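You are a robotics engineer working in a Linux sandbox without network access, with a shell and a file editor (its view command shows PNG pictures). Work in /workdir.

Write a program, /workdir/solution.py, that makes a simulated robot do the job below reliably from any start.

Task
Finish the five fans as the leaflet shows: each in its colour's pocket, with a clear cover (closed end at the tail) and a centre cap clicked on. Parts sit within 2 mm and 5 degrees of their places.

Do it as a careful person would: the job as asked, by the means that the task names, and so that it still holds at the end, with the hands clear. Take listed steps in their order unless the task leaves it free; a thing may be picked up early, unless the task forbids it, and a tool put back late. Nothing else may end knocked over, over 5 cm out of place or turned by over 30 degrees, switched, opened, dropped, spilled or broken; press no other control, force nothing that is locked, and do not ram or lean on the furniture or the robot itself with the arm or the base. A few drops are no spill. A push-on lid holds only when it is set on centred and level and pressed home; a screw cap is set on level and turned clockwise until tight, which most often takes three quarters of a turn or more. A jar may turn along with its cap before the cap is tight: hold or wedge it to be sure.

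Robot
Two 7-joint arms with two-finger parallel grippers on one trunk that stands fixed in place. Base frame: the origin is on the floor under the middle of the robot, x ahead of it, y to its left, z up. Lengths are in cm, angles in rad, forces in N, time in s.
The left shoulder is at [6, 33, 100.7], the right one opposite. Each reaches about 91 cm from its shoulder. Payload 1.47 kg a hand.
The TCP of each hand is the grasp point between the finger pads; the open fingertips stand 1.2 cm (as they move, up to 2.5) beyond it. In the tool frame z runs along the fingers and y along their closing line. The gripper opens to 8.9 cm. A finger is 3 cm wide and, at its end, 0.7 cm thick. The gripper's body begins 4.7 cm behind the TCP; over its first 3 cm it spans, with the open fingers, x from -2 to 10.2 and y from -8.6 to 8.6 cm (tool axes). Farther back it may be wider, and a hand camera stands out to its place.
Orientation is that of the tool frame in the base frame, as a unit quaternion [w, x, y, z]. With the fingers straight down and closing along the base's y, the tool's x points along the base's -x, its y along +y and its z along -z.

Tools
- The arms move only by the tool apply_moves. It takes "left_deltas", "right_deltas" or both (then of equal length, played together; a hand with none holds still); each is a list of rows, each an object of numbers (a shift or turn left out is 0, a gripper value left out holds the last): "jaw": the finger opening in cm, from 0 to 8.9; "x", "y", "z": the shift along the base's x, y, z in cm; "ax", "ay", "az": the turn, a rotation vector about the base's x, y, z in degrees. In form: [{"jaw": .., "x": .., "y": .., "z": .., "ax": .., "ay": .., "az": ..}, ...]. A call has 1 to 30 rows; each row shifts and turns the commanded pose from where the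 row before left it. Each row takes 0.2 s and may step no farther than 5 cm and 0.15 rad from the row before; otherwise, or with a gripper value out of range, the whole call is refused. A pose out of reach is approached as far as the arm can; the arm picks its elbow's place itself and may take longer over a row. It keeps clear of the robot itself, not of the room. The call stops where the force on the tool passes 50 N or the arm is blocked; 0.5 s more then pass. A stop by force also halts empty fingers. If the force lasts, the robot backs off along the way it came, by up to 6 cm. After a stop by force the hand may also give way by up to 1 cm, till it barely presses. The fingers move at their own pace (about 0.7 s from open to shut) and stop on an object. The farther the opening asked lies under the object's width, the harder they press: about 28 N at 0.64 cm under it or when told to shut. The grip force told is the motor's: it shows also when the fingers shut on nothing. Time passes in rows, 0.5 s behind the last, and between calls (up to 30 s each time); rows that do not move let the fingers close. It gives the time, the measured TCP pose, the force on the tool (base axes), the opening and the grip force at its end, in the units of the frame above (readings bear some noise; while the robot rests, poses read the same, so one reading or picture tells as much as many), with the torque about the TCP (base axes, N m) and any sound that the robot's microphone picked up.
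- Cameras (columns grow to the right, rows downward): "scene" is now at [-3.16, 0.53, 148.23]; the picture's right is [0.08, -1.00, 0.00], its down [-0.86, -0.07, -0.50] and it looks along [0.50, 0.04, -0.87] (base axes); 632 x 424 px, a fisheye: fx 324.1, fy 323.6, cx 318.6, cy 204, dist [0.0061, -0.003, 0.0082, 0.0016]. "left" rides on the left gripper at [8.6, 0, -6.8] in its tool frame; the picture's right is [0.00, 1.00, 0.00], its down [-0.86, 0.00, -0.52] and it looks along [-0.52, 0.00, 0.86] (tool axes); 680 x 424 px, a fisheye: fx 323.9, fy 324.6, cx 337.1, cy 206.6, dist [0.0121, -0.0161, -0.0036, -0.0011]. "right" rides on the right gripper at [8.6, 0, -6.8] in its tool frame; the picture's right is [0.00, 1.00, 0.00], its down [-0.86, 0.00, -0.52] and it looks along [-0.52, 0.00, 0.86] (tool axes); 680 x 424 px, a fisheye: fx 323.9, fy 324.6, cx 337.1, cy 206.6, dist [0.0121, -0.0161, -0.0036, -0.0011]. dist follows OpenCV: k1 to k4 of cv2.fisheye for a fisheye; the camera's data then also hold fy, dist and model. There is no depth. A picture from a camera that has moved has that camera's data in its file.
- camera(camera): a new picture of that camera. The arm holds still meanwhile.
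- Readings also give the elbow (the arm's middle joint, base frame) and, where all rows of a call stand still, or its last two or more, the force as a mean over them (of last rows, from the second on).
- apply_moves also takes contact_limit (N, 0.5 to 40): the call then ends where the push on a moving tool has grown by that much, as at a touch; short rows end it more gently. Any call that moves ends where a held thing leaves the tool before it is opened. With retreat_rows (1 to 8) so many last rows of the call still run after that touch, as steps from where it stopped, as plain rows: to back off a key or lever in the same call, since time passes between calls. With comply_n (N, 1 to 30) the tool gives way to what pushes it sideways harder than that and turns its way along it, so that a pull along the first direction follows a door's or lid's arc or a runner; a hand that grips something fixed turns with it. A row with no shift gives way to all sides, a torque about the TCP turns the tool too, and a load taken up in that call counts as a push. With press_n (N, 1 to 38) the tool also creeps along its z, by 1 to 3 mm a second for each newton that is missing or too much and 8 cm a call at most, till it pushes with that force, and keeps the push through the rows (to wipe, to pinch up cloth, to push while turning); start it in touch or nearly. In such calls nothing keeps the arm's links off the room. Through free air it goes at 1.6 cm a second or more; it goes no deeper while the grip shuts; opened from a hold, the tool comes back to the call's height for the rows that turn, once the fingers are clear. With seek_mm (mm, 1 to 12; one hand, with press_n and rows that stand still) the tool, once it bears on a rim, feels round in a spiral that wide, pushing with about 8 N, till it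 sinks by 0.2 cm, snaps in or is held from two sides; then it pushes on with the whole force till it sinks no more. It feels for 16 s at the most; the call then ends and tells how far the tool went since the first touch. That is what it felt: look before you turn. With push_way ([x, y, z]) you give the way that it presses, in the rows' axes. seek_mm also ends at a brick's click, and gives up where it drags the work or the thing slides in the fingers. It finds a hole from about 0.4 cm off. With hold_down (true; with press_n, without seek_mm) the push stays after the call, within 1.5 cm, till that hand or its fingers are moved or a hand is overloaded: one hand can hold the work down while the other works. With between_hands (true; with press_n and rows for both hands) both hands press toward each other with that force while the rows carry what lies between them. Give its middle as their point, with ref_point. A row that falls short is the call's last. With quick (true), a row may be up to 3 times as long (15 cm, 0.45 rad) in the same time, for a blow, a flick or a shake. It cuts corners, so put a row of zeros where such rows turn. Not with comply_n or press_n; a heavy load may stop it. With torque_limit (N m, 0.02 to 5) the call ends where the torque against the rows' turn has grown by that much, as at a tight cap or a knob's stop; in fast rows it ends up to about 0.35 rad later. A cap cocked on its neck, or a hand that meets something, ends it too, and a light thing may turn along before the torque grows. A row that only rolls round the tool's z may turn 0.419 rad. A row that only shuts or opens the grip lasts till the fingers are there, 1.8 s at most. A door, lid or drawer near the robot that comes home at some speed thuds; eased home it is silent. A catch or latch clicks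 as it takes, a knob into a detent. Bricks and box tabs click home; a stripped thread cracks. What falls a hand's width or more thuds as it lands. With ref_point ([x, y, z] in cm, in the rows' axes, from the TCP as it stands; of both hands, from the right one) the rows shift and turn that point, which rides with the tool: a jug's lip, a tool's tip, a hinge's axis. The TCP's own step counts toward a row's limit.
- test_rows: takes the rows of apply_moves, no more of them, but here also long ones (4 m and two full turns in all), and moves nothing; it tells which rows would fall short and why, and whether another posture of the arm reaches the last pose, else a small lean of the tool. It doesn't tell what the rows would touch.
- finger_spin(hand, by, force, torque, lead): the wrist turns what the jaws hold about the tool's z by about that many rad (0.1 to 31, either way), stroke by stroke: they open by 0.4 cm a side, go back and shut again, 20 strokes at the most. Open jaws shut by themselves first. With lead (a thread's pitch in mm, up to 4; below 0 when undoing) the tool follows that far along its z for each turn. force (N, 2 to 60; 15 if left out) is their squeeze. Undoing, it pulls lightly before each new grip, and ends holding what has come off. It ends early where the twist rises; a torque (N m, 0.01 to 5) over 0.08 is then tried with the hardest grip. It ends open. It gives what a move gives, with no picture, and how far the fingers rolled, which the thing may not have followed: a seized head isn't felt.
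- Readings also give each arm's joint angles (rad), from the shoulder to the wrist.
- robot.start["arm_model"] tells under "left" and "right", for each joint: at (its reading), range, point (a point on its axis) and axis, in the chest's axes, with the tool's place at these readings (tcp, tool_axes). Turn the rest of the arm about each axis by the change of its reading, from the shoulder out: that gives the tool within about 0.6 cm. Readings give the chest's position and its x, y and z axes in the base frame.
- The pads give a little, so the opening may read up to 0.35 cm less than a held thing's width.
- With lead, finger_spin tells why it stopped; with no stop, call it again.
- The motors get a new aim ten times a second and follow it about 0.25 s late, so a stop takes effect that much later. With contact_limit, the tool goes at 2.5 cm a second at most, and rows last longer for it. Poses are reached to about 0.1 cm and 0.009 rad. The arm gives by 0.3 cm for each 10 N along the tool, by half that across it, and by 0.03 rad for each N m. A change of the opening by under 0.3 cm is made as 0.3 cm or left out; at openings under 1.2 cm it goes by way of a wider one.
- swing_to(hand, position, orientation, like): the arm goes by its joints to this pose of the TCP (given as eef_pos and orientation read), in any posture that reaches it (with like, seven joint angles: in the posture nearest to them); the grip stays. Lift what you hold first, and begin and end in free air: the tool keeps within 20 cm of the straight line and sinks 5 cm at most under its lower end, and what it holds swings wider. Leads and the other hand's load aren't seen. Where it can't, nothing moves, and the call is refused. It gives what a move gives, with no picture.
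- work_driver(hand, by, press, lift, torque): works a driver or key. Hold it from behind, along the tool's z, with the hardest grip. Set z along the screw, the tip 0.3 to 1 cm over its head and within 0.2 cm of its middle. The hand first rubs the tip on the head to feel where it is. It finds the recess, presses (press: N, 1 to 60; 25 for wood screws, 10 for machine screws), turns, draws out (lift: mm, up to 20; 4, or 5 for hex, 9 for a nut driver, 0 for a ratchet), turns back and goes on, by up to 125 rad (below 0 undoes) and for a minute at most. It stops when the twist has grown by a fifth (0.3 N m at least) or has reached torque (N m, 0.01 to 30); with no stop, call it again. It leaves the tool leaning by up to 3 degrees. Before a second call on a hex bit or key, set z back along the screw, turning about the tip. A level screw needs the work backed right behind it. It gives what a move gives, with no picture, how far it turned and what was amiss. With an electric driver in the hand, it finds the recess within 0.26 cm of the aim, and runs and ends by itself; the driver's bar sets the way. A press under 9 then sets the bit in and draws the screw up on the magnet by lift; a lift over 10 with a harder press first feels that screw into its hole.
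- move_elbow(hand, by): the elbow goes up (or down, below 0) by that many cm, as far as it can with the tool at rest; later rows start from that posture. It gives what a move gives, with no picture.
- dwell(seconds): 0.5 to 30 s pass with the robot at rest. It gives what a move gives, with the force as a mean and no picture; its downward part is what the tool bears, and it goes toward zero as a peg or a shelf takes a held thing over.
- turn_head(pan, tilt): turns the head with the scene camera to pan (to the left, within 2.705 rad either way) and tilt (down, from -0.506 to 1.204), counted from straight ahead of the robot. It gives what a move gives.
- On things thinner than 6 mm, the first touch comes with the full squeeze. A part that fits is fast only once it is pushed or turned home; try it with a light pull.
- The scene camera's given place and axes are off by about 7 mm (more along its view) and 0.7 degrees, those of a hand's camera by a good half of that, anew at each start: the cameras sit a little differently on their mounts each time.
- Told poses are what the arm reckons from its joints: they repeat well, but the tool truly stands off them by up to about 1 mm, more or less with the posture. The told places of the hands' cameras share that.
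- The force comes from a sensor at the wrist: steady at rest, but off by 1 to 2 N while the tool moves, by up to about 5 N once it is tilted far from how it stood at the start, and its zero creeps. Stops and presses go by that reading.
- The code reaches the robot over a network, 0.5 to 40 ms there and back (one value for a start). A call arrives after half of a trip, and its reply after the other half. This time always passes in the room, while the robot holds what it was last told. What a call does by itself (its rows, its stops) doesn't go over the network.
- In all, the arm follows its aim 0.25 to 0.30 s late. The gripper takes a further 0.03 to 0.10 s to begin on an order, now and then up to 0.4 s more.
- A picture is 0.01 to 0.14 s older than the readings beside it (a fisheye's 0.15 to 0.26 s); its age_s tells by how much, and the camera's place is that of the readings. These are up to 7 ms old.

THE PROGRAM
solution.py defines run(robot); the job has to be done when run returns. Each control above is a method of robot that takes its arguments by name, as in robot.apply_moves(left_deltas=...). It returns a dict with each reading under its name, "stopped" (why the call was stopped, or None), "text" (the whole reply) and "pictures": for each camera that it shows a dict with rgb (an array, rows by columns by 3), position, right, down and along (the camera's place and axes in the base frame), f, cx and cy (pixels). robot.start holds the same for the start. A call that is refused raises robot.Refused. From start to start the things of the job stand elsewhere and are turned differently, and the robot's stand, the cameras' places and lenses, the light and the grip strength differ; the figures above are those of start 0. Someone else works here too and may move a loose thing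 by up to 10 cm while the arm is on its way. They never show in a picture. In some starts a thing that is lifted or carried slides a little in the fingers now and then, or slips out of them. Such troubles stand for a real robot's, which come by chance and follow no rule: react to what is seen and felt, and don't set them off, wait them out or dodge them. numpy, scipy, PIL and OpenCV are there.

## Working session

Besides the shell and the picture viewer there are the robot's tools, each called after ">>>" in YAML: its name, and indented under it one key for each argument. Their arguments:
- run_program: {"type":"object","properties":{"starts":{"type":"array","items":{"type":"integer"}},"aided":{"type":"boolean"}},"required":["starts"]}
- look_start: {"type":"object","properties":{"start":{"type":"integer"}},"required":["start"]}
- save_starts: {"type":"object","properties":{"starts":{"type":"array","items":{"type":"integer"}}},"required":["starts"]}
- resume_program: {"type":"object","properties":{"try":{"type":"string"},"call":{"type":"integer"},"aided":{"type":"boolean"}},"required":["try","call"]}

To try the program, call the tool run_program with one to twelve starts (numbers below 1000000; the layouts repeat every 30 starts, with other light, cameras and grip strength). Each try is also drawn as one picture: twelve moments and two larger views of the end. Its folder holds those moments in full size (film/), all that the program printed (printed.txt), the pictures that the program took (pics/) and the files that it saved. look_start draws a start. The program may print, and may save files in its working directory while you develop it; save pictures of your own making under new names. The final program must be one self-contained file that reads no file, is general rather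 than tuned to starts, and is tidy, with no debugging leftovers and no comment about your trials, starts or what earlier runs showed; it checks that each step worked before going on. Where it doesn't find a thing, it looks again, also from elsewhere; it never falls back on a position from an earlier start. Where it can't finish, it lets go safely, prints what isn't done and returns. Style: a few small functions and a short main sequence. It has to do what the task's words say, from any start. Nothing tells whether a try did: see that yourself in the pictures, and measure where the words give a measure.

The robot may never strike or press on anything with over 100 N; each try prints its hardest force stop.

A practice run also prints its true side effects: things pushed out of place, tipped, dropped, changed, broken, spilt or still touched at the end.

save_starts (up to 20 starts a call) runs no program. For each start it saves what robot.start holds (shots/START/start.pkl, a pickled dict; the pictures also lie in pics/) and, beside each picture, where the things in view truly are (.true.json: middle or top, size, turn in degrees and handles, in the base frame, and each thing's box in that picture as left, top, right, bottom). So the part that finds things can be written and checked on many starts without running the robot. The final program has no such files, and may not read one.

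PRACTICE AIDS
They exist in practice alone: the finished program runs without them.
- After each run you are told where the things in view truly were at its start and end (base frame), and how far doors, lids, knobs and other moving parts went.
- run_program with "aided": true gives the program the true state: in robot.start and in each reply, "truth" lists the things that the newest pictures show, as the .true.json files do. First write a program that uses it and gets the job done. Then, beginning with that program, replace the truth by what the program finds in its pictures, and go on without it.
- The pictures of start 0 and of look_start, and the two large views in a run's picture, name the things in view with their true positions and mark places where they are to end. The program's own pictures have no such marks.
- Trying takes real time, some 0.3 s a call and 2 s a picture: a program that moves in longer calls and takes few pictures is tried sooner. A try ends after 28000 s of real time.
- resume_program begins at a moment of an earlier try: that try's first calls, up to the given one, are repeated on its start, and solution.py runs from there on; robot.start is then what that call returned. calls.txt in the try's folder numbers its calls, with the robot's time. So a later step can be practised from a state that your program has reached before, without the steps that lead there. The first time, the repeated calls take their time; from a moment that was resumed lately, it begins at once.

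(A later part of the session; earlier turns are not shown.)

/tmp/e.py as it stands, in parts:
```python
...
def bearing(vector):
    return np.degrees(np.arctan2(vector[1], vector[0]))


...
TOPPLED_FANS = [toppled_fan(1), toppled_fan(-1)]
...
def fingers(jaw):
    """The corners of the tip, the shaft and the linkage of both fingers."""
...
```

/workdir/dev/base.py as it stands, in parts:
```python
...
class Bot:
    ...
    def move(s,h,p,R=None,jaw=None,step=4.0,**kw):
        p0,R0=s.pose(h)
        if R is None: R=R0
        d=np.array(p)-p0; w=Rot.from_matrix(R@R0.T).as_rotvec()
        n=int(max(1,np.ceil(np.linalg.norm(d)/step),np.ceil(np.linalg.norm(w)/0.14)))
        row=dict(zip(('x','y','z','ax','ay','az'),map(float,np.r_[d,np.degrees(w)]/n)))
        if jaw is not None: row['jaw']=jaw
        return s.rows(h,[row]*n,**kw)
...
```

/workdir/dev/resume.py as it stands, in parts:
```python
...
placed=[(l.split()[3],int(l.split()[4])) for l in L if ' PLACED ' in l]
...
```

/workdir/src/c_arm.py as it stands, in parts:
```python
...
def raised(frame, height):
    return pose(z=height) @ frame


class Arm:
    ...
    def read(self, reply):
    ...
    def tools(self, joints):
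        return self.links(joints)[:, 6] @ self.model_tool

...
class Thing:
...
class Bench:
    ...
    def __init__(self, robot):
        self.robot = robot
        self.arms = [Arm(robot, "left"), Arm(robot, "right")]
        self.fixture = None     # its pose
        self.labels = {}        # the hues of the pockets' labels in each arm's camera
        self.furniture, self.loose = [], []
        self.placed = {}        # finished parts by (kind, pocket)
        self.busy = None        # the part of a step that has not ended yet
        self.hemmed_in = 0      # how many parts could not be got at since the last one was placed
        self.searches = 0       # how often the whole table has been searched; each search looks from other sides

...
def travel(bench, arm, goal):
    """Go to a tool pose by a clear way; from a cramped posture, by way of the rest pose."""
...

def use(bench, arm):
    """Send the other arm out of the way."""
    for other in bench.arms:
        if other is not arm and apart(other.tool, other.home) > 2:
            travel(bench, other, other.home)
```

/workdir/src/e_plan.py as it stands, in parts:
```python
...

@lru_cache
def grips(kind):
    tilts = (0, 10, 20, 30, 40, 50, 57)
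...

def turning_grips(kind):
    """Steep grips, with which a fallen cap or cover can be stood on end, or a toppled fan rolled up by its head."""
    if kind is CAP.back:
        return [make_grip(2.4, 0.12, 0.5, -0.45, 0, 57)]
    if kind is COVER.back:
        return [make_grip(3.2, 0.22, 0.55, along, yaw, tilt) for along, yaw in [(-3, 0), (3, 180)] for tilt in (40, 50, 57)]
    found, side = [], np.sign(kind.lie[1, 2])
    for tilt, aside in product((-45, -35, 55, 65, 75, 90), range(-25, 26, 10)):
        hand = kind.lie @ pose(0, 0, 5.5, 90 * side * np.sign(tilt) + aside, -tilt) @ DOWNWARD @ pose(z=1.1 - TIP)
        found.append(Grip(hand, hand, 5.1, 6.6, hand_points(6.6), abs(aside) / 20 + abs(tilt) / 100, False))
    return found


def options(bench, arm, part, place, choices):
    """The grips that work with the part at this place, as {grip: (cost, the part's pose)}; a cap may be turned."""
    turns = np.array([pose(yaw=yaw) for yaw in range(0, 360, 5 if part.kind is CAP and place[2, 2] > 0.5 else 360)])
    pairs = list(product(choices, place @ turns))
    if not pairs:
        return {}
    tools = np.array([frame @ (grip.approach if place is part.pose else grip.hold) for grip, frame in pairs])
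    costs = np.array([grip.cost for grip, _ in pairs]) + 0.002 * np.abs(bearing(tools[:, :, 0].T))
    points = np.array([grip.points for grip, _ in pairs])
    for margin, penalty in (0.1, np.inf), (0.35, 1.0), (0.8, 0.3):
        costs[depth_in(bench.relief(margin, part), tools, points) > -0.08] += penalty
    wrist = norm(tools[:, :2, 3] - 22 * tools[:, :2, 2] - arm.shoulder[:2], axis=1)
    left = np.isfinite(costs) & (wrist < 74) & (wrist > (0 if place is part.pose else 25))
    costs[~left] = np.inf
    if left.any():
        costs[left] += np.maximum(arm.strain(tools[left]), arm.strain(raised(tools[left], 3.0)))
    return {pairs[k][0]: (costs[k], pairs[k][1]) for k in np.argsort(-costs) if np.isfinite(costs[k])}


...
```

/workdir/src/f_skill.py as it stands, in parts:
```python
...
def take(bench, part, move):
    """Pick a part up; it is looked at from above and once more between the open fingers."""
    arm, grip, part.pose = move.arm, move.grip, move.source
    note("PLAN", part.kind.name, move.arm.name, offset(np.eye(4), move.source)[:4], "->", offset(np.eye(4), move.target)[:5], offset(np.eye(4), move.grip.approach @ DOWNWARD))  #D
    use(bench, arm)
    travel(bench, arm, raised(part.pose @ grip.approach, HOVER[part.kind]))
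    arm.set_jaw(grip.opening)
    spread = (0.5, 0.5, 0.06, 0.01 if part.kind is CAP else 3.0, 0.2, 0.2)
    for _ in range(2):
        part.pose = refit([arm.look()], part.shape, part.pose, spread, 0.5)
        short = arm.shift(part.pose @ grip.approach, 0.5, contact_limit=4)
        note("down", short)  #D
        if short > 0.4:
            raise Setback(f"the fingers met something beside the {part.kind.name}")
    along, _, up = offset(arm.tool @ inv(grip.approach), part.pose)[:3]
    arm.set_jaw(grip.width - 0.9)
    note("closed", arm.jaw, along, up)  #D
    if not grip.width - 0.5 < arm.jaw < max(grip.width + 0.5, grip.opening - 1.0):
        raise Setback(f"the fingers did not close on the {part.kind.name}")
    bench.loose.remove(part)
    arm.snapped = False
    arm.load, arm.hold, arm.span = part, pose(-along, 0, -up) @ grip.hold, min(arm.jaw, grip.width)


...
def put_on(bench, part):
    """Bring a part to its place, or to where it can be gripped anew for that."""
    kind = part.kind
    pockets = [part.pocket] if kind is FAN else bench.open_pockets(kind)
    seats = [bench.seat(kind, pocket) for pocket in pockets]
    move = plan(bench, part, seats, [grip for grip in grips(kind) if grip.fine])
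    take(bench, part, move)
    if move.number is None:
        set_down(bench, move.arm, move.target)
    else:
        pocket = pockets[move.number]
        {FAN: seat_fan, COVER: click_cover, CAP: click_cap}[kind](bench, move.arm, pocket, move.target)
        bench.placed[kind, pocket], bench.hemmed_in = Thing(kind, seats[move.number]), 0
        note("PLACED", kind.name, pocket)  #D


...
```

View /workdir/v/a4.png

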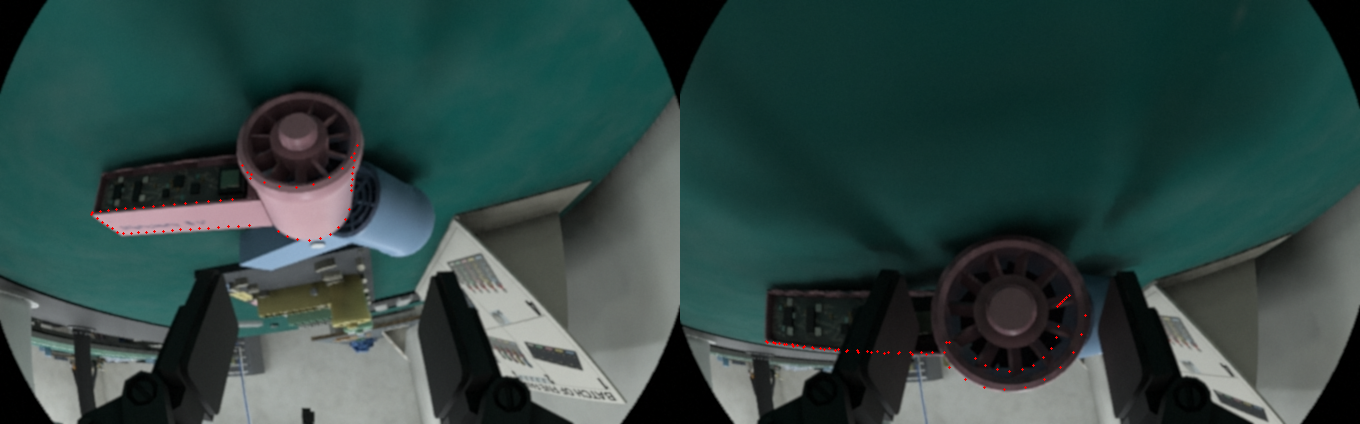

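```bash
cd /workdir && cat > dev/ed.py <<'EOF'
def sub(p,pairs):
    p='/workdir/src/'+p; s=open(p).read()
    for a,b in pairs:
        assert s.count(a)==1,(p,a,s.count(a))
        s=s.replace(a,b)
    open(p,'w').write(s)
EOF
python3 - <<'EOF'
exec(open('/workdir/dev/ed.py').read())
sub('c_arm.py',[('''        self.searches = 0 ''','''        self.tried = []         # the grips taken since then; one that keeps failing gives way to others
        self.searches = 0 ''')])
sub('e_plan.py',[("def turning_grips(kind):","@lru_cache\ndef turning_grips(kind):"),
("    costs = np.array([grip.cost for grip, _ in pairs]) + 0.002 * np.abs(bearing(tools[:, :, 0].T))\n",
 "    costs = np.array([grip.cost + max(bench.tried.count(grip) - 1, 0) for grip, _ in pairs])\n    costs += 0.002 * np.abs(bearing(tools[:, :, 0].T))\n")])
sub('f_skill.py',[('''    use(bench, arm)
    travel(bench, arm, raised(part.pose @ grip.approach''','''    bench.tried.append(grip)
    use(bench, arm)
    travel(bench, arm, raised(part.pose @ grip.approach'''),
('''"""Pick a part up; it is looked at from above and once more between the open fingers."""''','''"""Pick a part up; it is looked at from above and, unless it is a toppled fan, again between the open fingers."""'''),
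("    for _ in range(2):\n        part.pose = refit","    for _ in range(1 if part.shape in TOPPLED_FANS else 2):\n        part.pose = refit"),
("        bench.placed[kind, pocket], bench.hemmed_in = Thing(kind, seats[move.number]), 0\n","        bench.placed[kind, pocket] = Thing(kind, seats[move.number])\n        bench.hemmed_in, bench.tried = 0, []\n")])
EOF
EXTRA="bench.open_pockets=lambda k,f=bench.open_pockets: f(k) if k is FAN else []" python3 dev/resume.py 028_start91 560 65 44
```

```text
1323 solution.py
```

>>> resume_program:
  try: "028_start91"
  call: 560
  aided: true

```text
start 91: the program ran to its end; ended at 1182 s after 154 calls; force stops 0; side effects: none; picture: runs/032_start91/film.png
truly, at the start (base frame, cm): unfinished fan middle [84.7, 42.5, 77.4], turned -7.0 degrees; unfinished fan middle [52.9, 36.9, 77.4], turned -99.0 degrees; unfinished fan middle [71.2, 40.6, 77.4], turned -101.0 degrees; unfinished fan middle [56.2, 50.2, 77.4], turned -96.0 degrees; unfinished fan middle [71.6, 58.8, 77.4], turned -89.0 degrees; handle cover middle [35.5, -11.3, 74.6], turned -138.0 degrees; centre cap middle [39.8, -23.3, 74.4], turned -34.0 degrees; handle cover middle [62.7, -19.3, 75.0], turned 0.0 degrees; centre cap middle [52.8, -35.8, 74.4], turned -135.0 degrees; handle cover middle [68.7, -19.1, 75.0], turned 3.0 degrees; centre cap middle [69.2, -31.6, 74.4], turned 20.0 degrees; handle cover middle [74.6, -18.9, 75.0], turned -2.0 degrees; centre cap middle [75.0, -26.9, 74.8], turned -88.0 degrees; handle cover middle [80.7, -18.6, 75.0], turned 4.0 degrees; centre cap middle [81.0, -26.7, 74.8], turned -88.0 degrees
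truly, at the end (base frame, cm): unfinished fan middle [58.7, 27.0, 78.4], turned -91.0 degrees; unfinished fan middle [58.7, 19.6, 78.4], turned -90.0 degrees; unfinished fan middle [58.5, 12.0, 78.4], turned -90.0 degrees; unfinished fan middle [58.7, 4.4, 78.4], turned -90.0 degrees; unfinished fan middle [58.6, -3.0, 78.4], turned -89.0 degrees; handle cover middle [35.5, -11.3, 74.6], turned -138.0 degrees; centre cap middle [39.8, -23.3, 74.4], turned -34.0 degrees; handle cover middle [62.7, -19.3, 75.0], turned 0.0 degrees; centre cap middle [52.8, -35.8, 74.4], turned -135.0 degrees; handle cover middle [68.7, -19.1, 75.0], turned 3.0 degrees; centre cap middle [69.2, -31.6, 74.4], turned 20.0 degrees; handle cover middle [74.6, -18.9, 75.0], turned -2.0 degrees; centre cap middle [75.0, -26.9, 74.8], turned -88.0 degrees; handle cover middle [80.7, -18.6, 75.0], turned 4.0 degrees; centre cap middle [81.0, -26.7, 74.8], turned -88.0 degrees; guard badge middle [56.3, 76.0, 74.5], turned -90.0 degrees
Setback: the part slipped out of the fingers.
```

```bash
cd /workdir && grep -v "wall\|hue\|found.* c[oa]" runs/032_start91/notes.txt | cut -c1-170 | head -60
```

```text
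[13 949] ODD [('d fan', [64.4, 39.9, 76.1], 13.0, 88), ('d fan', [59.8, 50.2, 76.1], -163.0, 88)]
[13 949] found 0.89 fallen fan [64.19, 47.86, 73.9, -7.38, 0.26, -0.09] true [-0.4, -3.46, -1.2, 110.38] tilt 88
[13 949] found 0.93 fallen fan [67.14, 44.11, 73.92, 36.24, 0.22, 0.05] true [-2.83, 2.54, -1.23, 66.76] tilt 88
[13 949] PLAN fan left [64.19, 47.86, 73.94, -7.38] -> [64.72, 54.58, 75.56, 5.5, 0.19] [-0.24, 4.64, 3.89, 83.08, 32.36, -12.45]
[17 966] refit 0.76 fan [-0.01, -0.08, 0.03, 1.02, -0.01, -0.08] true [-0.46, -3.37, -1.29, 109.36] tilt 88
[18 969] down 0.01
[19 970] closed 5.15 -0.04 -0.00
[32 990] by way of home [0.51, 0.67, -0.66, 1.76, -0.78, 0.86, 2.01]
[44 1008] ODD [('d fan', [64.4, 39.9, 76.1], 13.0, 88)]
[44 1008] found 0.95 fan [65.12, 51.95, 74.03, -0.18, -0.32, -0.05] true [-0.02, 0.05, -0.03, 0.18]
[44 1008] PLAN fan left [65.12, 51.95, 74.03, -0.18] -> [63.26, 12.04, 75.0, 0.0, 0.0] [-5.72, 0.0, 3.77, 0.0, -10.0, -0.0]
[48 1019] refit 0.97 fan [-0.03, -0.04, -0.05, 0.18, 0.03, -0.0] true [0.01, 0.09, 0.03, 0.01]
[49 1022] down -0.02
[51 1023] refit 0.74 fan [-0.03, 0.03, 0.0, 0.04, 0.01, 0.0] true [0.04, 0.06, 0.02, -0.04]
[52 1024] down 0.04
[53 1025] closed 2.69 -0.00 -0.05
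[62 1037] refit 0.90 fan [-0.11, 0.01, 0.14, -0.01, 1.74, -0.01] true [0.14, 0.02, 0.03, -0.0]
[62 1037] refit 0.47 fixture [0.04, -0.06, 0.03, 0.12, 0.01, -0.01] 
[64 1044] fan at [-0.07, 0.02, 0.44, 0.09, -0.09, -0.13]
[65 1054] fan at [-0.16, -0.01, -0.03, -0.03, 0.6, -0.12]
[69 1057] refit 0.88 fan [-0.11, -0.0, -0.09, 0.16, 0.25, 0.22] true [0.01, 0.02, 0.05, -0.28]
[69 1057] PLACED fan 2
[69 1057] PLAN fan left [67.14, 44.11, 73.95, 36.24] -> [65.21, 45.39, 75.56, 39.5, 0.19] [-0.48, -4.41, 3.94, -81.05, 21.35, 22.08]
[75 1063] refit 0.86 fan [-0.06, -0.32, -0.0, -1.55, 0.03, 0.04] true [-2.85, 2.79, -1.27, 68.32] tilt 88
[76 1067] down -0.03
[77 1068] closed 5.15 -0.04 0.04
[95 1094]    >> unlike [-0.27, -0.05, -0.0, 2.88, -0.0, -0.56, 0.0] [-0.54, -0.05, 0.26, 2.87, -0.03, -0.55, 0.03]
[104 1102] found 0.96 fan [63.95, 47.05, 74.04, 46.92, -0.1, 0.01] true [-0.04, 0.02, -0.04, 0.08]
[104 1102] PLAN fan left [63.95, 47.05, 74.04, 46.92] -> [63.26, 27.04, 75.0, 0.0, 0.0] [-5.72, 0.0, 3.77, 0.0, -10.0, -0.0]
[108 1115] refit 0.98 fan [-0.06, -0.01, -0.07, 0.11, 0.03, -0.01] true [0.02, 0.03, 0.03, -0.03]
[109 1118] down 0.00
[111 1120] refit 0.71 fan [-0.04, 0.03, -0.03, -0.01, -0.03, -0.01] true [0.06, -0.01, 0.06, -0.02]
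[112 1120] down -0.03
[113 1121] closed 2.69 0.07 0.05
[116 1124]    >> swing_to stopped (left hand): the held thing left the tool; the commanded pose is now the measured one []
[116 1124] SETBACK the part slipped out of the fingers
[129 1138] found 0.95 fan [64.27, 37.72, 74.05, 24.66, -0.19, 0.03] true [0.02, 0.07, -0.05, 0.34]
[129 1138] PLAN fan left [64.27, 37.72, 74.05, 24.66] -> [63.26, 27.04, 75.0, 0.0, 0.0] [-5.72, 0.0, 3.77, 0.0, -10.0, -0.0]
[133 1150] refit 0.97 fan [-0.05, -0.01, -0.09, 0.11, 0.02, -0.01] true [0.07, 0.08, 0.04, 0.23]
[134 1153] down 0.01
[136 1154] refit 0.70 fan [-0.02, 0.02, 0.02, 0.06, 0.01, -0.01] true [0.09, 0.06, 0.02, 0.18]
[137 1155] down 0.04
[138 1156] closed 2.72 -0.04 -0.02
[143 1160] refit 0.95 fan [-0.2, -0.05, -0.0, 0.73, 1.65, -0.02] true [0.21, -0.04, 0.05, -0.88] tilt 1
[143 1160] refit 0.38 fixture [0.05, -0.05, 0.04, 0.0, 0.01, -0.0] 
[145 1166] fan at [-0.06, -0.13, 0.55, 0.11, -0.29, -0.44]
[146 1174] fan at [-0.13, -0.19, -0.18, -0.44, 2.24, -0.15]
[150 1177] refit 0.91 fan [0.05, -0.06, -0.08, -0.39, 0.08, 0.17] true [0.04, -0.01, 0.04, -0.62]
[150 1177] PLACED fan 0
```

```bash
cd /workdir; ls; ls src dev; wc -l src/*.py; cat build.sh
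```

```text
build.sh
dev
pics
runs
shots
solution.py
src
start0
v
dev:
ba.py
base.py
cam.py
collect010.py
diag.py
ed.py
edge.py
fantest.py
fitfan.py
fitjig.py
fix0.pkl
grip.py
head.py
labels.pkl
lay.py
mkexp.sh
mont.py
o1.py
o2.py
plantest.py
r1.py
resume.py
rv.py
show.py
slips.py
start0.pkl
t1.py
t10.py
t11.py
t12.py
t2.py
t3.py
t4.py
t5.py
t6.py
t7.py
t8.py
t9.py
t_ik.py
tab.py
turn2.py
turntest.py
u1.py
u2.py
u3.py
u5.py
u6.py
u7.py
u8.py
u9.py
vis.py

src:
a_geo.py
b_vision.py
c_arm.py
d_look.py
e_plan.py
f_skill.py
z_debug.py
  209 src/a_geo.py
  136 src/b_vision.py
  286 src/c_arm.py
  217 src/d_look.py
  152 src/e_plan.py
  276 src/f_skill.py
   47 src/z_debug.py
 1323 total
#!/bin/bash
cd /workdir
if [ "$1" = final ]; then cat src/[a-y]_*.py | grep -v '#D$' > solution.py; else cat src/*.py > solution.py; fi
python3 -c "import ast;ast.parse(open('solution.py').read())" && wc -l solution.py
```

```bash
cd /workdir; cat src/a_geo.py src/b_vision.py
```

```text
"""Finish five hand fans: seat each in its colour's pocket, then click on its cover and its cap.

Poses are 4 x 4 matrices in the base frame; lengths are in cm, angles in degrees. A part's own frame
lies on its underside: a fan's under the head with x from tail to head, a cover's in the middle with
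x toward the open end. The fixture's frame lies on the plate, under the middle pocket's head.
"""
from dataclasses import dataclass, replace
from functools import lru_cache
from itertools import product

import cv2
import numpy as np
from numpy.linalg import inv, norm
from scipy.ndimage import gaussian_filter, gaussian_filter1d, maximum_filter
from scipy.spatial.transform import Rotation


class Setback(Exception):
    """A step did not go as planned."""


# ---------------------------------------------------------------- geometry

def frame_of(rotation, position):
    return np.block([[rotation, np.reshape(position, (3, 1))], [np.array([0.0, 0.0, 0.0, 1.0])]])


def pose(x=0.0, y=0.0, z=0.0, yaw=0.0, pitch=0.0, roll=0.0):
    frame = np.eye(4)
    frame[:3, :3] = Rotation.from_euler("ZYX", [yaw, pitch, roll], degrees=True).as_matrix()
    frame[:3, 3] = x, y, z
    return frame


def offset(origin, frame):
    """The x, y, z, yaw, pitch and roll of a frame as seen from another."""
    local = inv(origin) @ frame
    return np.r_[local[:3, 3], Rotation.from_matrix(local[:3, :3]).as_euler("ZYX", degrees=True)]


def apply(frame, points):
    return points @ np.swapaxes(frame[..., :3, :3], -1, -2) + frame[..., None, :3, 3]


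def bearing(vector):
    return np.degrees(np.arctan2(vector[1], vector[0]))


def apart(a, b):
    return norm(a[:2, 3] - b[:2, 3])


def line(start, end, z, step=0.6):
    """Edge pieces, each a pair of close points with the bright side on their left; z is one height or two."""
    start, end = np.c_[[start, end], np.broadcast_to(z, 2)]
    count = max(1, round(norm(end - start) / step))
    return start + (end - start) * ((np.arange(count)[:, None] + [0.5, 0.51]) / count)[..., None]


def arc(radius, z, start=0, end=360, count=24):
    angle = np.radians(start + (end - start) * (np.arange(count)[:, None] + [0.5, 0.51]) / count)
    return np.stack([radius * np.cos(angle), radius * np.sin(angle), np.full_like(angle, z)], -1)


def box(x0, x1, y0, y1, z, step=0.6):
    """A rectangle's edges; z is one height, or those of the sides at y0, x1, y1 and x0."""
    corners = [(x0, y0), (x1, y0), (x1, y1), (x0, y1), (x0, y0)]
    return np.vstack([line(a, b, h, step) for a, b, h in zip(corners, corners[1:], np.broadcast_to(z, 4))])


def slab(x0, x1, y0, y1, z):
    return np.array([(x0, y0, z), (x1, y0, z), (x1, y1, z), (x0, y1, z)])


# ---------------------------------------------------------------- the things of the job

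TABLE = 74.0
PLATE = TABLE + 1.0
POCKETS = [pose(y=7.5 * n) for n in (2, 1, 0, -1, -2)]
GUIDE_BLOCKS = [(-11.4, -10.0, 1.59, 2.1), (-11.4, -10.0, -2.1, -1.59), (-12.69, -12.25, -1.0, 1.0)]
GUIDE_ARCS = [np.vstack([arc(3.1, 0.875, a - 20, a + 20, 4), arc(2.635, 0.875, a + 20, a - 20, 4)])
              for a in (0, 110, -110)]
POCKET_EDGES = np.vstack([box(-15.3, -13.2, -2.8, 2.8, 0.0), *GUIDE_ARCS,
                          *(box(*block, 0.875) for block in GUIDE_BLOCKS)])
HEAD_EDGES = np.vstack([arc(2.57, 6.05, -120, 120), arc(2.11, 6.05, 360, 0), arc(1.145, 6.2, count=16)])
FAN_EDGES = np.vstack([HEAD_EDGES, box(-11.97, -3.0, -1.35, 1.35, 3.3)[np.r_[0:15, 19:38]]])
HANDLE_INSIDE = box(-11.82, -3.0, -1.19, 1.19, 3.3)[np.r_[0:15, 19:38], ::-1]


def cover_edges(eye):
    """A wall that faces the eye shows down to its foot, a grazed one blurs; the open end has no wall."""
    edges = [line((4.78, -1.1), (4.78, 1.1), 1.08, 0.25),
             line((-4.81, 1.1), (-4.81, -1.1), 0.0 if eye[0] < -4.8 else 1.12, 0.25)]
    for side in (1, -1):
        slant = (side * eye[1] - 1.6) / abs(eye[2])
        if not 0.12 < slant < 0.4:
            y, z = (1.55, 1.0) if slant < 0.4 else (1.6, 0.0)
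            edges.append(line((side * 4.5, side * y), (-side * 4.5, side * y), z, 0.75))
    return np.vstack(edges)


def cover_outline(eye):
    """Those edges of a cover that look the same whichever way round it lies."""
    edges = cover_edges(eye)
    return edges[~((np.abs(edges[:, 0, 0]) > 4.7) & (edges[:, 0, 0] * eye[0] > 4.8 ** 2))]


def trough_edges(eye):
    """A cover on its back: a wall shows down to its foot if it faces the eye, else up to its rim."""
    edges = [line((4.8, -1.1), (4.8, 1.1), 0.1, 0.25),
             line((-4.8, 1.1), (-4.8, -1.1), 0.1 if eye[0] < -4.8 else 1.2, 0.25)]
    for side in (1, -1):
        y, z = (1.55, 0.2) if side * eye[1] > 1.6 + 0.1 * eye[2] else (1.6, 1.2)
        edges.append(line((side * 4.5, side * y), (-side * 4.5, side * y), z, 0.75))
    return np.vstack(edges)


def tray_edges(eye):
    facing = [eye[1] < -9.2, eye[0] > 15.5, eye[1] > 9.2, eye[0] < -15.5]
    return box(-15.5, 15.5, -9.2, 9.2, np.where(facing, 0.0, 0.9), 1.0)[:, ::-1]


def leaflet_edges(_):
    return np.vstack([line((-7.0, 21), (-9.65, 21), (7.28, 0.0), 0.86), line((-9.65, 21), (-9.65, -21), 0.0, 1.5),
                      line((-9.65, -21), (-7.0, -21), (0.0, 7.28), 0.86)])


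@dataclass(eq=False)
class Kind:
    name: str
    edges: object                   # its visible edges, given the eye's place in its own frame
    tops: list = ()                 # its solid shape, as flat polygons
    tint: tuple = (0.3, 0.4, 0.3)   # the mix of red, green and blue in which it stands out
    seat: np.ndarray = None         # its finished place in a fan's frame
    levels: tuple = ()              # the heights above the table at which it may lie
    sag: float = 0.0                # how much lower it may come to hang if it slides in the fingers
    back: "Kind" = None             # how it looks when it lies on its back
    lie: np.ndarray = None          # for a fan on its side: the fan's own frame in the level frame under it


FIXTURE = Kind("fixture", lambda _: np.vstack([apply(pocket, POCKET_EDGES) for pocket in POCKETS]),
               [slab(-15.6, 4.0, -19.3, 19.3, 0.0)]
               + [apply(pocket, top) for pocket in POCKETS
                  for top in [slab(*block, 0.9) for block in GUIDE_BLOCKS] + [a[:, 0] for a in GUIDE_ARCS]])
TRAY = Kind("tray", tray_edges,
            [slab(-15.5, 15.5, -9.2, 9.2, 0.4)] + [slab(s * 15.2, s * 15.5, -9.2, 9.2, 0.9) for s in (-1, 1)]
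            + [slab(-15.5, 15.5, s * 8.9, s * 9.2, 0.9) for s in (-1, 1)], tint=(-1.0, 1.0, 0.3))
LEAFLET = Kind("leaflet", leaflet_edges,
               [slab(-9.65 + 0.364 * z, 9.65 - 0.364 * z, -21, 21, z + 1.0) for z in range(0, 26)])
NEIGHBOUR = Kind("next workplace", None, [slab(-25, 35, 56.5, 90, 2.0), slab(14, 35, 68, 90, 26.0)])
FAN = Kind("fan", lambda _: np.vstack([FAN_EDGES, HANDLE_INSIDE]),
           [arc(2.6, 6.1)[:, 0], arc(0.7, 6.8)[:, 0], slab(-12.0, 0.0, -1.35, 1.35, 3.3)],
           seat=pose(), levels=(0.2, 1.4), sag=3.0)
COVER = Kind("cover", cover_edges, [slab(-4.8, 4.8, -1.6, 1.6, 1.2)],
             seat=pose(x=-7.4, z=2.5), levels=(0.2, 1.4, 4.1), sag=1.0)
CAP = Kind("cap", lambda _: arc(1.145, 0.85), [arc(1.2, 0.9)[:, 0]], tint=(1.0, 0.0, 0.0),
           seat=pose(z=6.2), levels=(0.2, 1.2, 4.7, 7.4), sag=0.3)
COVER.back = replace(COVER, edges=trough_edges)
CAP.back = replace(CAP, edges=lambda _: np.vstack([arc(1.19, 0.9), arc(0.87, 0.9, 360, 0)]))
FAN_HEAD = Kind("fan", lambda _: HEAD_EDGES)
COVER_OUTLINE = Kind("cover", cover_outline)
PARTS = {kind.name: kind for kind in (FAN, COVER, CAP)}


def toppled_fan(side):
    """A fan that lies with its top to the left (1) or right (-1): the upper face of its handle and its barrel."""
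    lie = pose(y=-1.65 * side, z=2.5, pitch=-5.5, roll=-88 * side)
    face = box(-12.0, -3.0, -1.67, 1.67, 0.0)[np.r_[0:15, 21:42]]
    face = apply(pose(y=-1.35 * side, z=1.63, roll=90 * side), face)
    barrel = np.vstack([arc(2.45, -0.05, -70, 70, 10), line((0.2, 2.44), (0.2, 2.44), (0.2, 4.4)),
                        arc(2.5, 6.15, 70, -70, 10), line((0.2, -2.44), (0.2, -2.44), (4.4, 0.2))])

    def edges(eye):
        seen = apply(pose(yaw=bearing(inv(lie) @ np.r_[eye, 1.0])), barrel)
        return apply(lie, np.vstack([face, seen[(seen[:, 0, 0] > -1.8) | (seen[:, 0, 2] > 3.5)]]))

    tops = [slab(-2.6, 2.6, -1.7 * side, 5.1 * side, 5.1), slab(-12.0, 0.0, -1.7, 1.7, 3.7)]
    return replace(FAN, edges=edges, tops=tops, lie=lie)


TOPPLED_FANS = [toppled_fan(1), toppled_fan(-1)]


# ---------------------------------------------------------------- the hand's shape, in the tool frame

TIP = 2.55      # how far the gripping fingertips stand beyond the TCP
DOWNWARD = pose(roll=180)
CAMERA = pose(8.6, 0.0, -6.8)


def fingers(jaw):
    """The corners of the tip, the shaft and the linkage of both fingers."""
    tip, inner = np.interp(jaw, [0.0, 3.2, 5.2, 7.0, 8.9], [2.5, TIP, 2.3, 1.9, 1.3]), jaw / 2
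    across = np.linspace(-1.5, 1.5, 7)
    parts = [list(product(across, (inner, inner + 0.7), (tip, tip - 1.1))),
             list(product(across, (inner, inner + 1.3), (tip - 1.1, tip - 2.6, tip - 4.2))),
             list(product((-1.5, 1.5), (inner, inner + 1.3), (tip - 4.2, tip - 6.0)))
             + list(product((-0.7, 0.7), [5.3 + 0.39 * jaw], [-3.7 - 0.3 * jaw, -7.0]))]
    return [np.array(part) * (1, side, 1) for part in parts for side in (1, -1)]


def hand_points(jaw):
    """Points on the fingers, the gripper's body, the camera and the wrist."""
    body = [product((-2.4, 0, 2.4), np.linspace(-5.2, 5.2, 7), (-4.5, -7.5)),
            product((-3.8, 0, 3.8), (-4.8, 0, 4.8), (-11, -15, -19, -23, -27)),
            product((7.3, 9.0, 10.8), (-1.6, 0, 1.6), (-6.5, -8.5)),
            product([-5.7], (-2, 0, 2), (-8.2, -12)),
            product((-9, -13), (-6, 0, 6), (-20, -25, -30))]
    return np.vstack(fingers(jaw) + [list(points) for points in body])


# ---------------------------------------------------------------- vision

class View:
    """A fisheye picture and its camera; what the fingers hide is masked out."""

    def __init__(self, picture, mount=np.eye(4), tool=None, jaw=0.0):
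        axes = np.transpose([picture["right"], picture["down"], picture["along"]])
        self.told = frame_of(Rotation.from_matrix(axes).as_matrix(), picture["position"])
        self.frame = self.told @ mount
        self.rgb = np.float32(picture["rgb"])
        self.focal, self.centre = np.array([picture["f"], picture["fy"]]), np.array([picture["cx"], picture["cy"]])
        self.lens = [*picture["dist"][::-1], 1.0]
        self.free = np.zeros(self.rgb.shape[:2], np.float32)
        cv2.circle(self.free, np.int32(self.centre).tolist(), 315, 1, -1)
        if tool is not None:
            self.free[385:] = 0
            for corners in fingers(jaw):
                cv2.fillConvexPoly(self.free, cv2.convexHull(np.int32(self.project(apply(tool, corners)))), 0)
        self.free = cv2.erode(self.free, np.ones((9, 9)), borderValue=0)

    def pixels(self, local):
        radius = norm(local[..., :2], axis=-1, keepdims=True) + 1e-9
        angle = np.minimum(np.arctan2(radius, local[..., 2:]), 1.3)
        return local[..., :2] / radius * angle * np.polyval(self.lens, angle ** 2) * self.focal + self.centre

    def project(self, points):
        return self.pixels(apply(inv(self.frame), points))

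    def eye(self, frame):
        return (inv(frame) @ self.frame)[:3, 3]


def sample(image, pixels):
    return cv2.remap(image, np.float32(pixels), None, cv2.INTER_CUBIC)


def find_edges(view, grey, pieces, reach):
    """Look to both sides of each edge piece (camera frame) for the true edge, within reach pixels."""
    ends = view.pixels(pieces)
    along = (ends[:, 1] - ends[:, 0]) / (norm(ends[:, 1] - ends[:, 0], axis=1, keepdims=True) + 1e-12)
    outward = along[:, ::-1] * (-1, 1)
    steps = np.arange(-reach - 1.5, reach + 1.6, 0.25)
    across = ends[:, :1] + steps[:, None] * outward[:, None]
    profile = np.mean([sample(grey, across + side * along[:, None]) for side in (-1, 0, 1)], 0)
    fall = -4 * gaussian_filter1d(profile, 2.5, order=1, mode="nearest")
    peak = 6 + np.argmax((fall * np.exp(-0.5 * (steps / reach) ** 2))[:, 6:-6], 1)
    rows = np.arange(len(peak))
    for _ in range(4):
        peak = np.clip(peak + np.sign(fall[rows, peak + 1] - fall[rows, peak - 1]).astype(int), 1, len(steps) - 2)
    before, top, after = (fall[rows, peak + k] for k in (-1, 0, 1))
    shift = steps[peak] + 0.25 * np.clip(0.5 * (before - after) / np.minimum(before - 2 * top + after, -1e-6), -1, 1)
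    visible = sample(view.free, ends[:, :1])[:, 0] > 0.5
    found = visible & (top > 0.025 * (np.abs(profile[rows, peak]) + 30)) & (np.abs(shift) < reach)
    return ends[:, 0] + shift[:, None] * outward, outward, found, visible


def align(views, kind, placed, spread, reaches):
    """Find the parameters for which a thing's edges match the pictures.

    placed(parameters) gives the thing's pose in each camera's frame; spread says how far each
    parameter may be from zero. Returns the parameters and the share of visible edges that match.
    """
    spread = np.array(spread, float)
    guess, greys = np.zeros(len(spread)), [view.rgb @ np.float32(kind.tint) for view in views]
    for reach in reaches:
        frames = placed(guess)
        shapes = [kind.edges(inv(frame)[:3, 3]) for frame in frames]
        edges = [find_edges(*seen, apply(frame, shape), reach) for *seen, frame, shape in zip(views, greys, frames, shapes)]
        target, outward, found, visible = (np.concatenate(column) for column in zip(*edges))

        def misses(parameters):
            at = [view.pixels(apply(frame, shape[:, 0])) for view, frame, shape in zip(views, placed(parameters), shapes)]
            return np.sum((np.vstack(at) - target) * outward, 1)[found]

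        miss = misses(guess)
        slope = np.transpose([misses(guess + 1e-3 * step) - miss for step in np.diag(spread)]) / 1e-3
        change = np.zeros(len(spread))
        for scale in np.geomspace(reach, max(0.4, reach / 5), 6):
            weighted = slope.T / (1 + ((miss + slope @ change) / scale) ** 2) / max(1.0, scale) ** 2
            change = -np.linalg.solve(weighted @ slope + np.eye(len(spread)), weighted @ miss + guess / spread)
        guess = guess + change * spread
    return guess, np.clip(2 - np.abs(miss + slope @ change), 0, 1).sum() / max(visible.sum(), 0.25 * len(shapes[0]))


LYING = (1.0, 1.0, 0.3, 8.0, 0.3, 0.3)
PROPPED = (1.0, 1.0, 0.5, 8.0, 6.0, 6.0)


def fit(views, kind, guess, spread=LYING, reaches=(8, 5, 3, 2, 2)):
    """Refine a thing's pose from pictures; returns the pose and how well it matches, from 0 to 1."""
    seen_from = [inv(view.frame) @ guess for view in views]
    change, match = align(views, kind, lambda p: seen_from @ pose(*p), spread, reaches)
    return guess @ pose(*change), match


def slopes(views, kind, grid):
    """The direction of rising brightness at each point of a level grid, averaged over the views."""
    total, count = 0.0, 0.01
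    for view in views:
        pixels = view.project(grid)
        grey = np.log(np.maximum(sample(cv2.blur(view.rgb @ np.float32(kind.tint), (2, 2)), pixels + 0.5), 0) + 20)
        free = cv2.erode(np.float32(sample(view.free, pixels) > 0.5), np.ones((3, 3)))
        rise = np.array([gaussian_filter(grey, 0.8, order) for order in ((1, 0), (0, 1))])
        total, count = total + free * rise / (norm(rise, axis=0) + 0.06), count + free
    return np.float32(total / np.maximum(count, 1.0))


def sweep(views, kind, area, z, yaws, cell=0.25):
    """Likely poses of a thing that lies at height z within area (x0, x1, y0, y1), the best first."""
    shape = FAN_EDGES if kind is FAN else kind.edges((0.0, 0.0, 100.0))
    rim = int(norm(shape[:, 0, :2], axis=1).max() / cell) + 2
    xs, ys = (np.arange(low - rim * cell, high + rim * cell, cell) for low, high in (area[:2], area[2:]))
    heights = np.round(shape[:, 0, 2] * 2) / 2
    maps = {h: slopes(views, kind, np.stack(np.meshgrid(xs, ys, z + h, indexing="ij"), -1)[:, :, 0]) for h in set(heights)}
    rows, columns = len(xs) - 2 * rim, len(ys) - 2 * rim
    scores = np.zeros((len(yaws), rows, columns), np.float32)
    for score, yaw in zip(scores, yaws):
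        for (start, end), h in zip(apply(pose(yaw=yaw), shape), heights):
            (i, j), (dx, dy) = np.int32(np.round(start[:2] / cell)) + rim, (end - start)[:2] / norm(end - start)
            rise = maps[h][:, i:i + rows, j:j + columns]
            score += float(dx) * rise[1] - float(dy) * rise[0]
    peaks = np.argwhere((scores == maximum_filter(scores, 9, mode=("wrap", "nearest", "nearest"))) & (scores > 0))
    peaks = peaks[np.argsort(-scores[tuple(peaks.T)])]
    return [pose(xs[i + rim], ys[j + rim], z, yaws[k]) for k, i, j in peaks[:200]]


def colour(views, points):
    """The hue of the surface at these points, as log ratios of red and blue to green."""
    shades = []
    for view in views:
        pixels = view.project(points)[None]
        shades += list(sample(view.rgb, pixels)[sample(view.free, pixels) > 0.5])
    shades = np.log(np.maximum(shades, 1.0))
    return np.median(shades[:, [0, 2]] - shades[:, [1]], 0)
```

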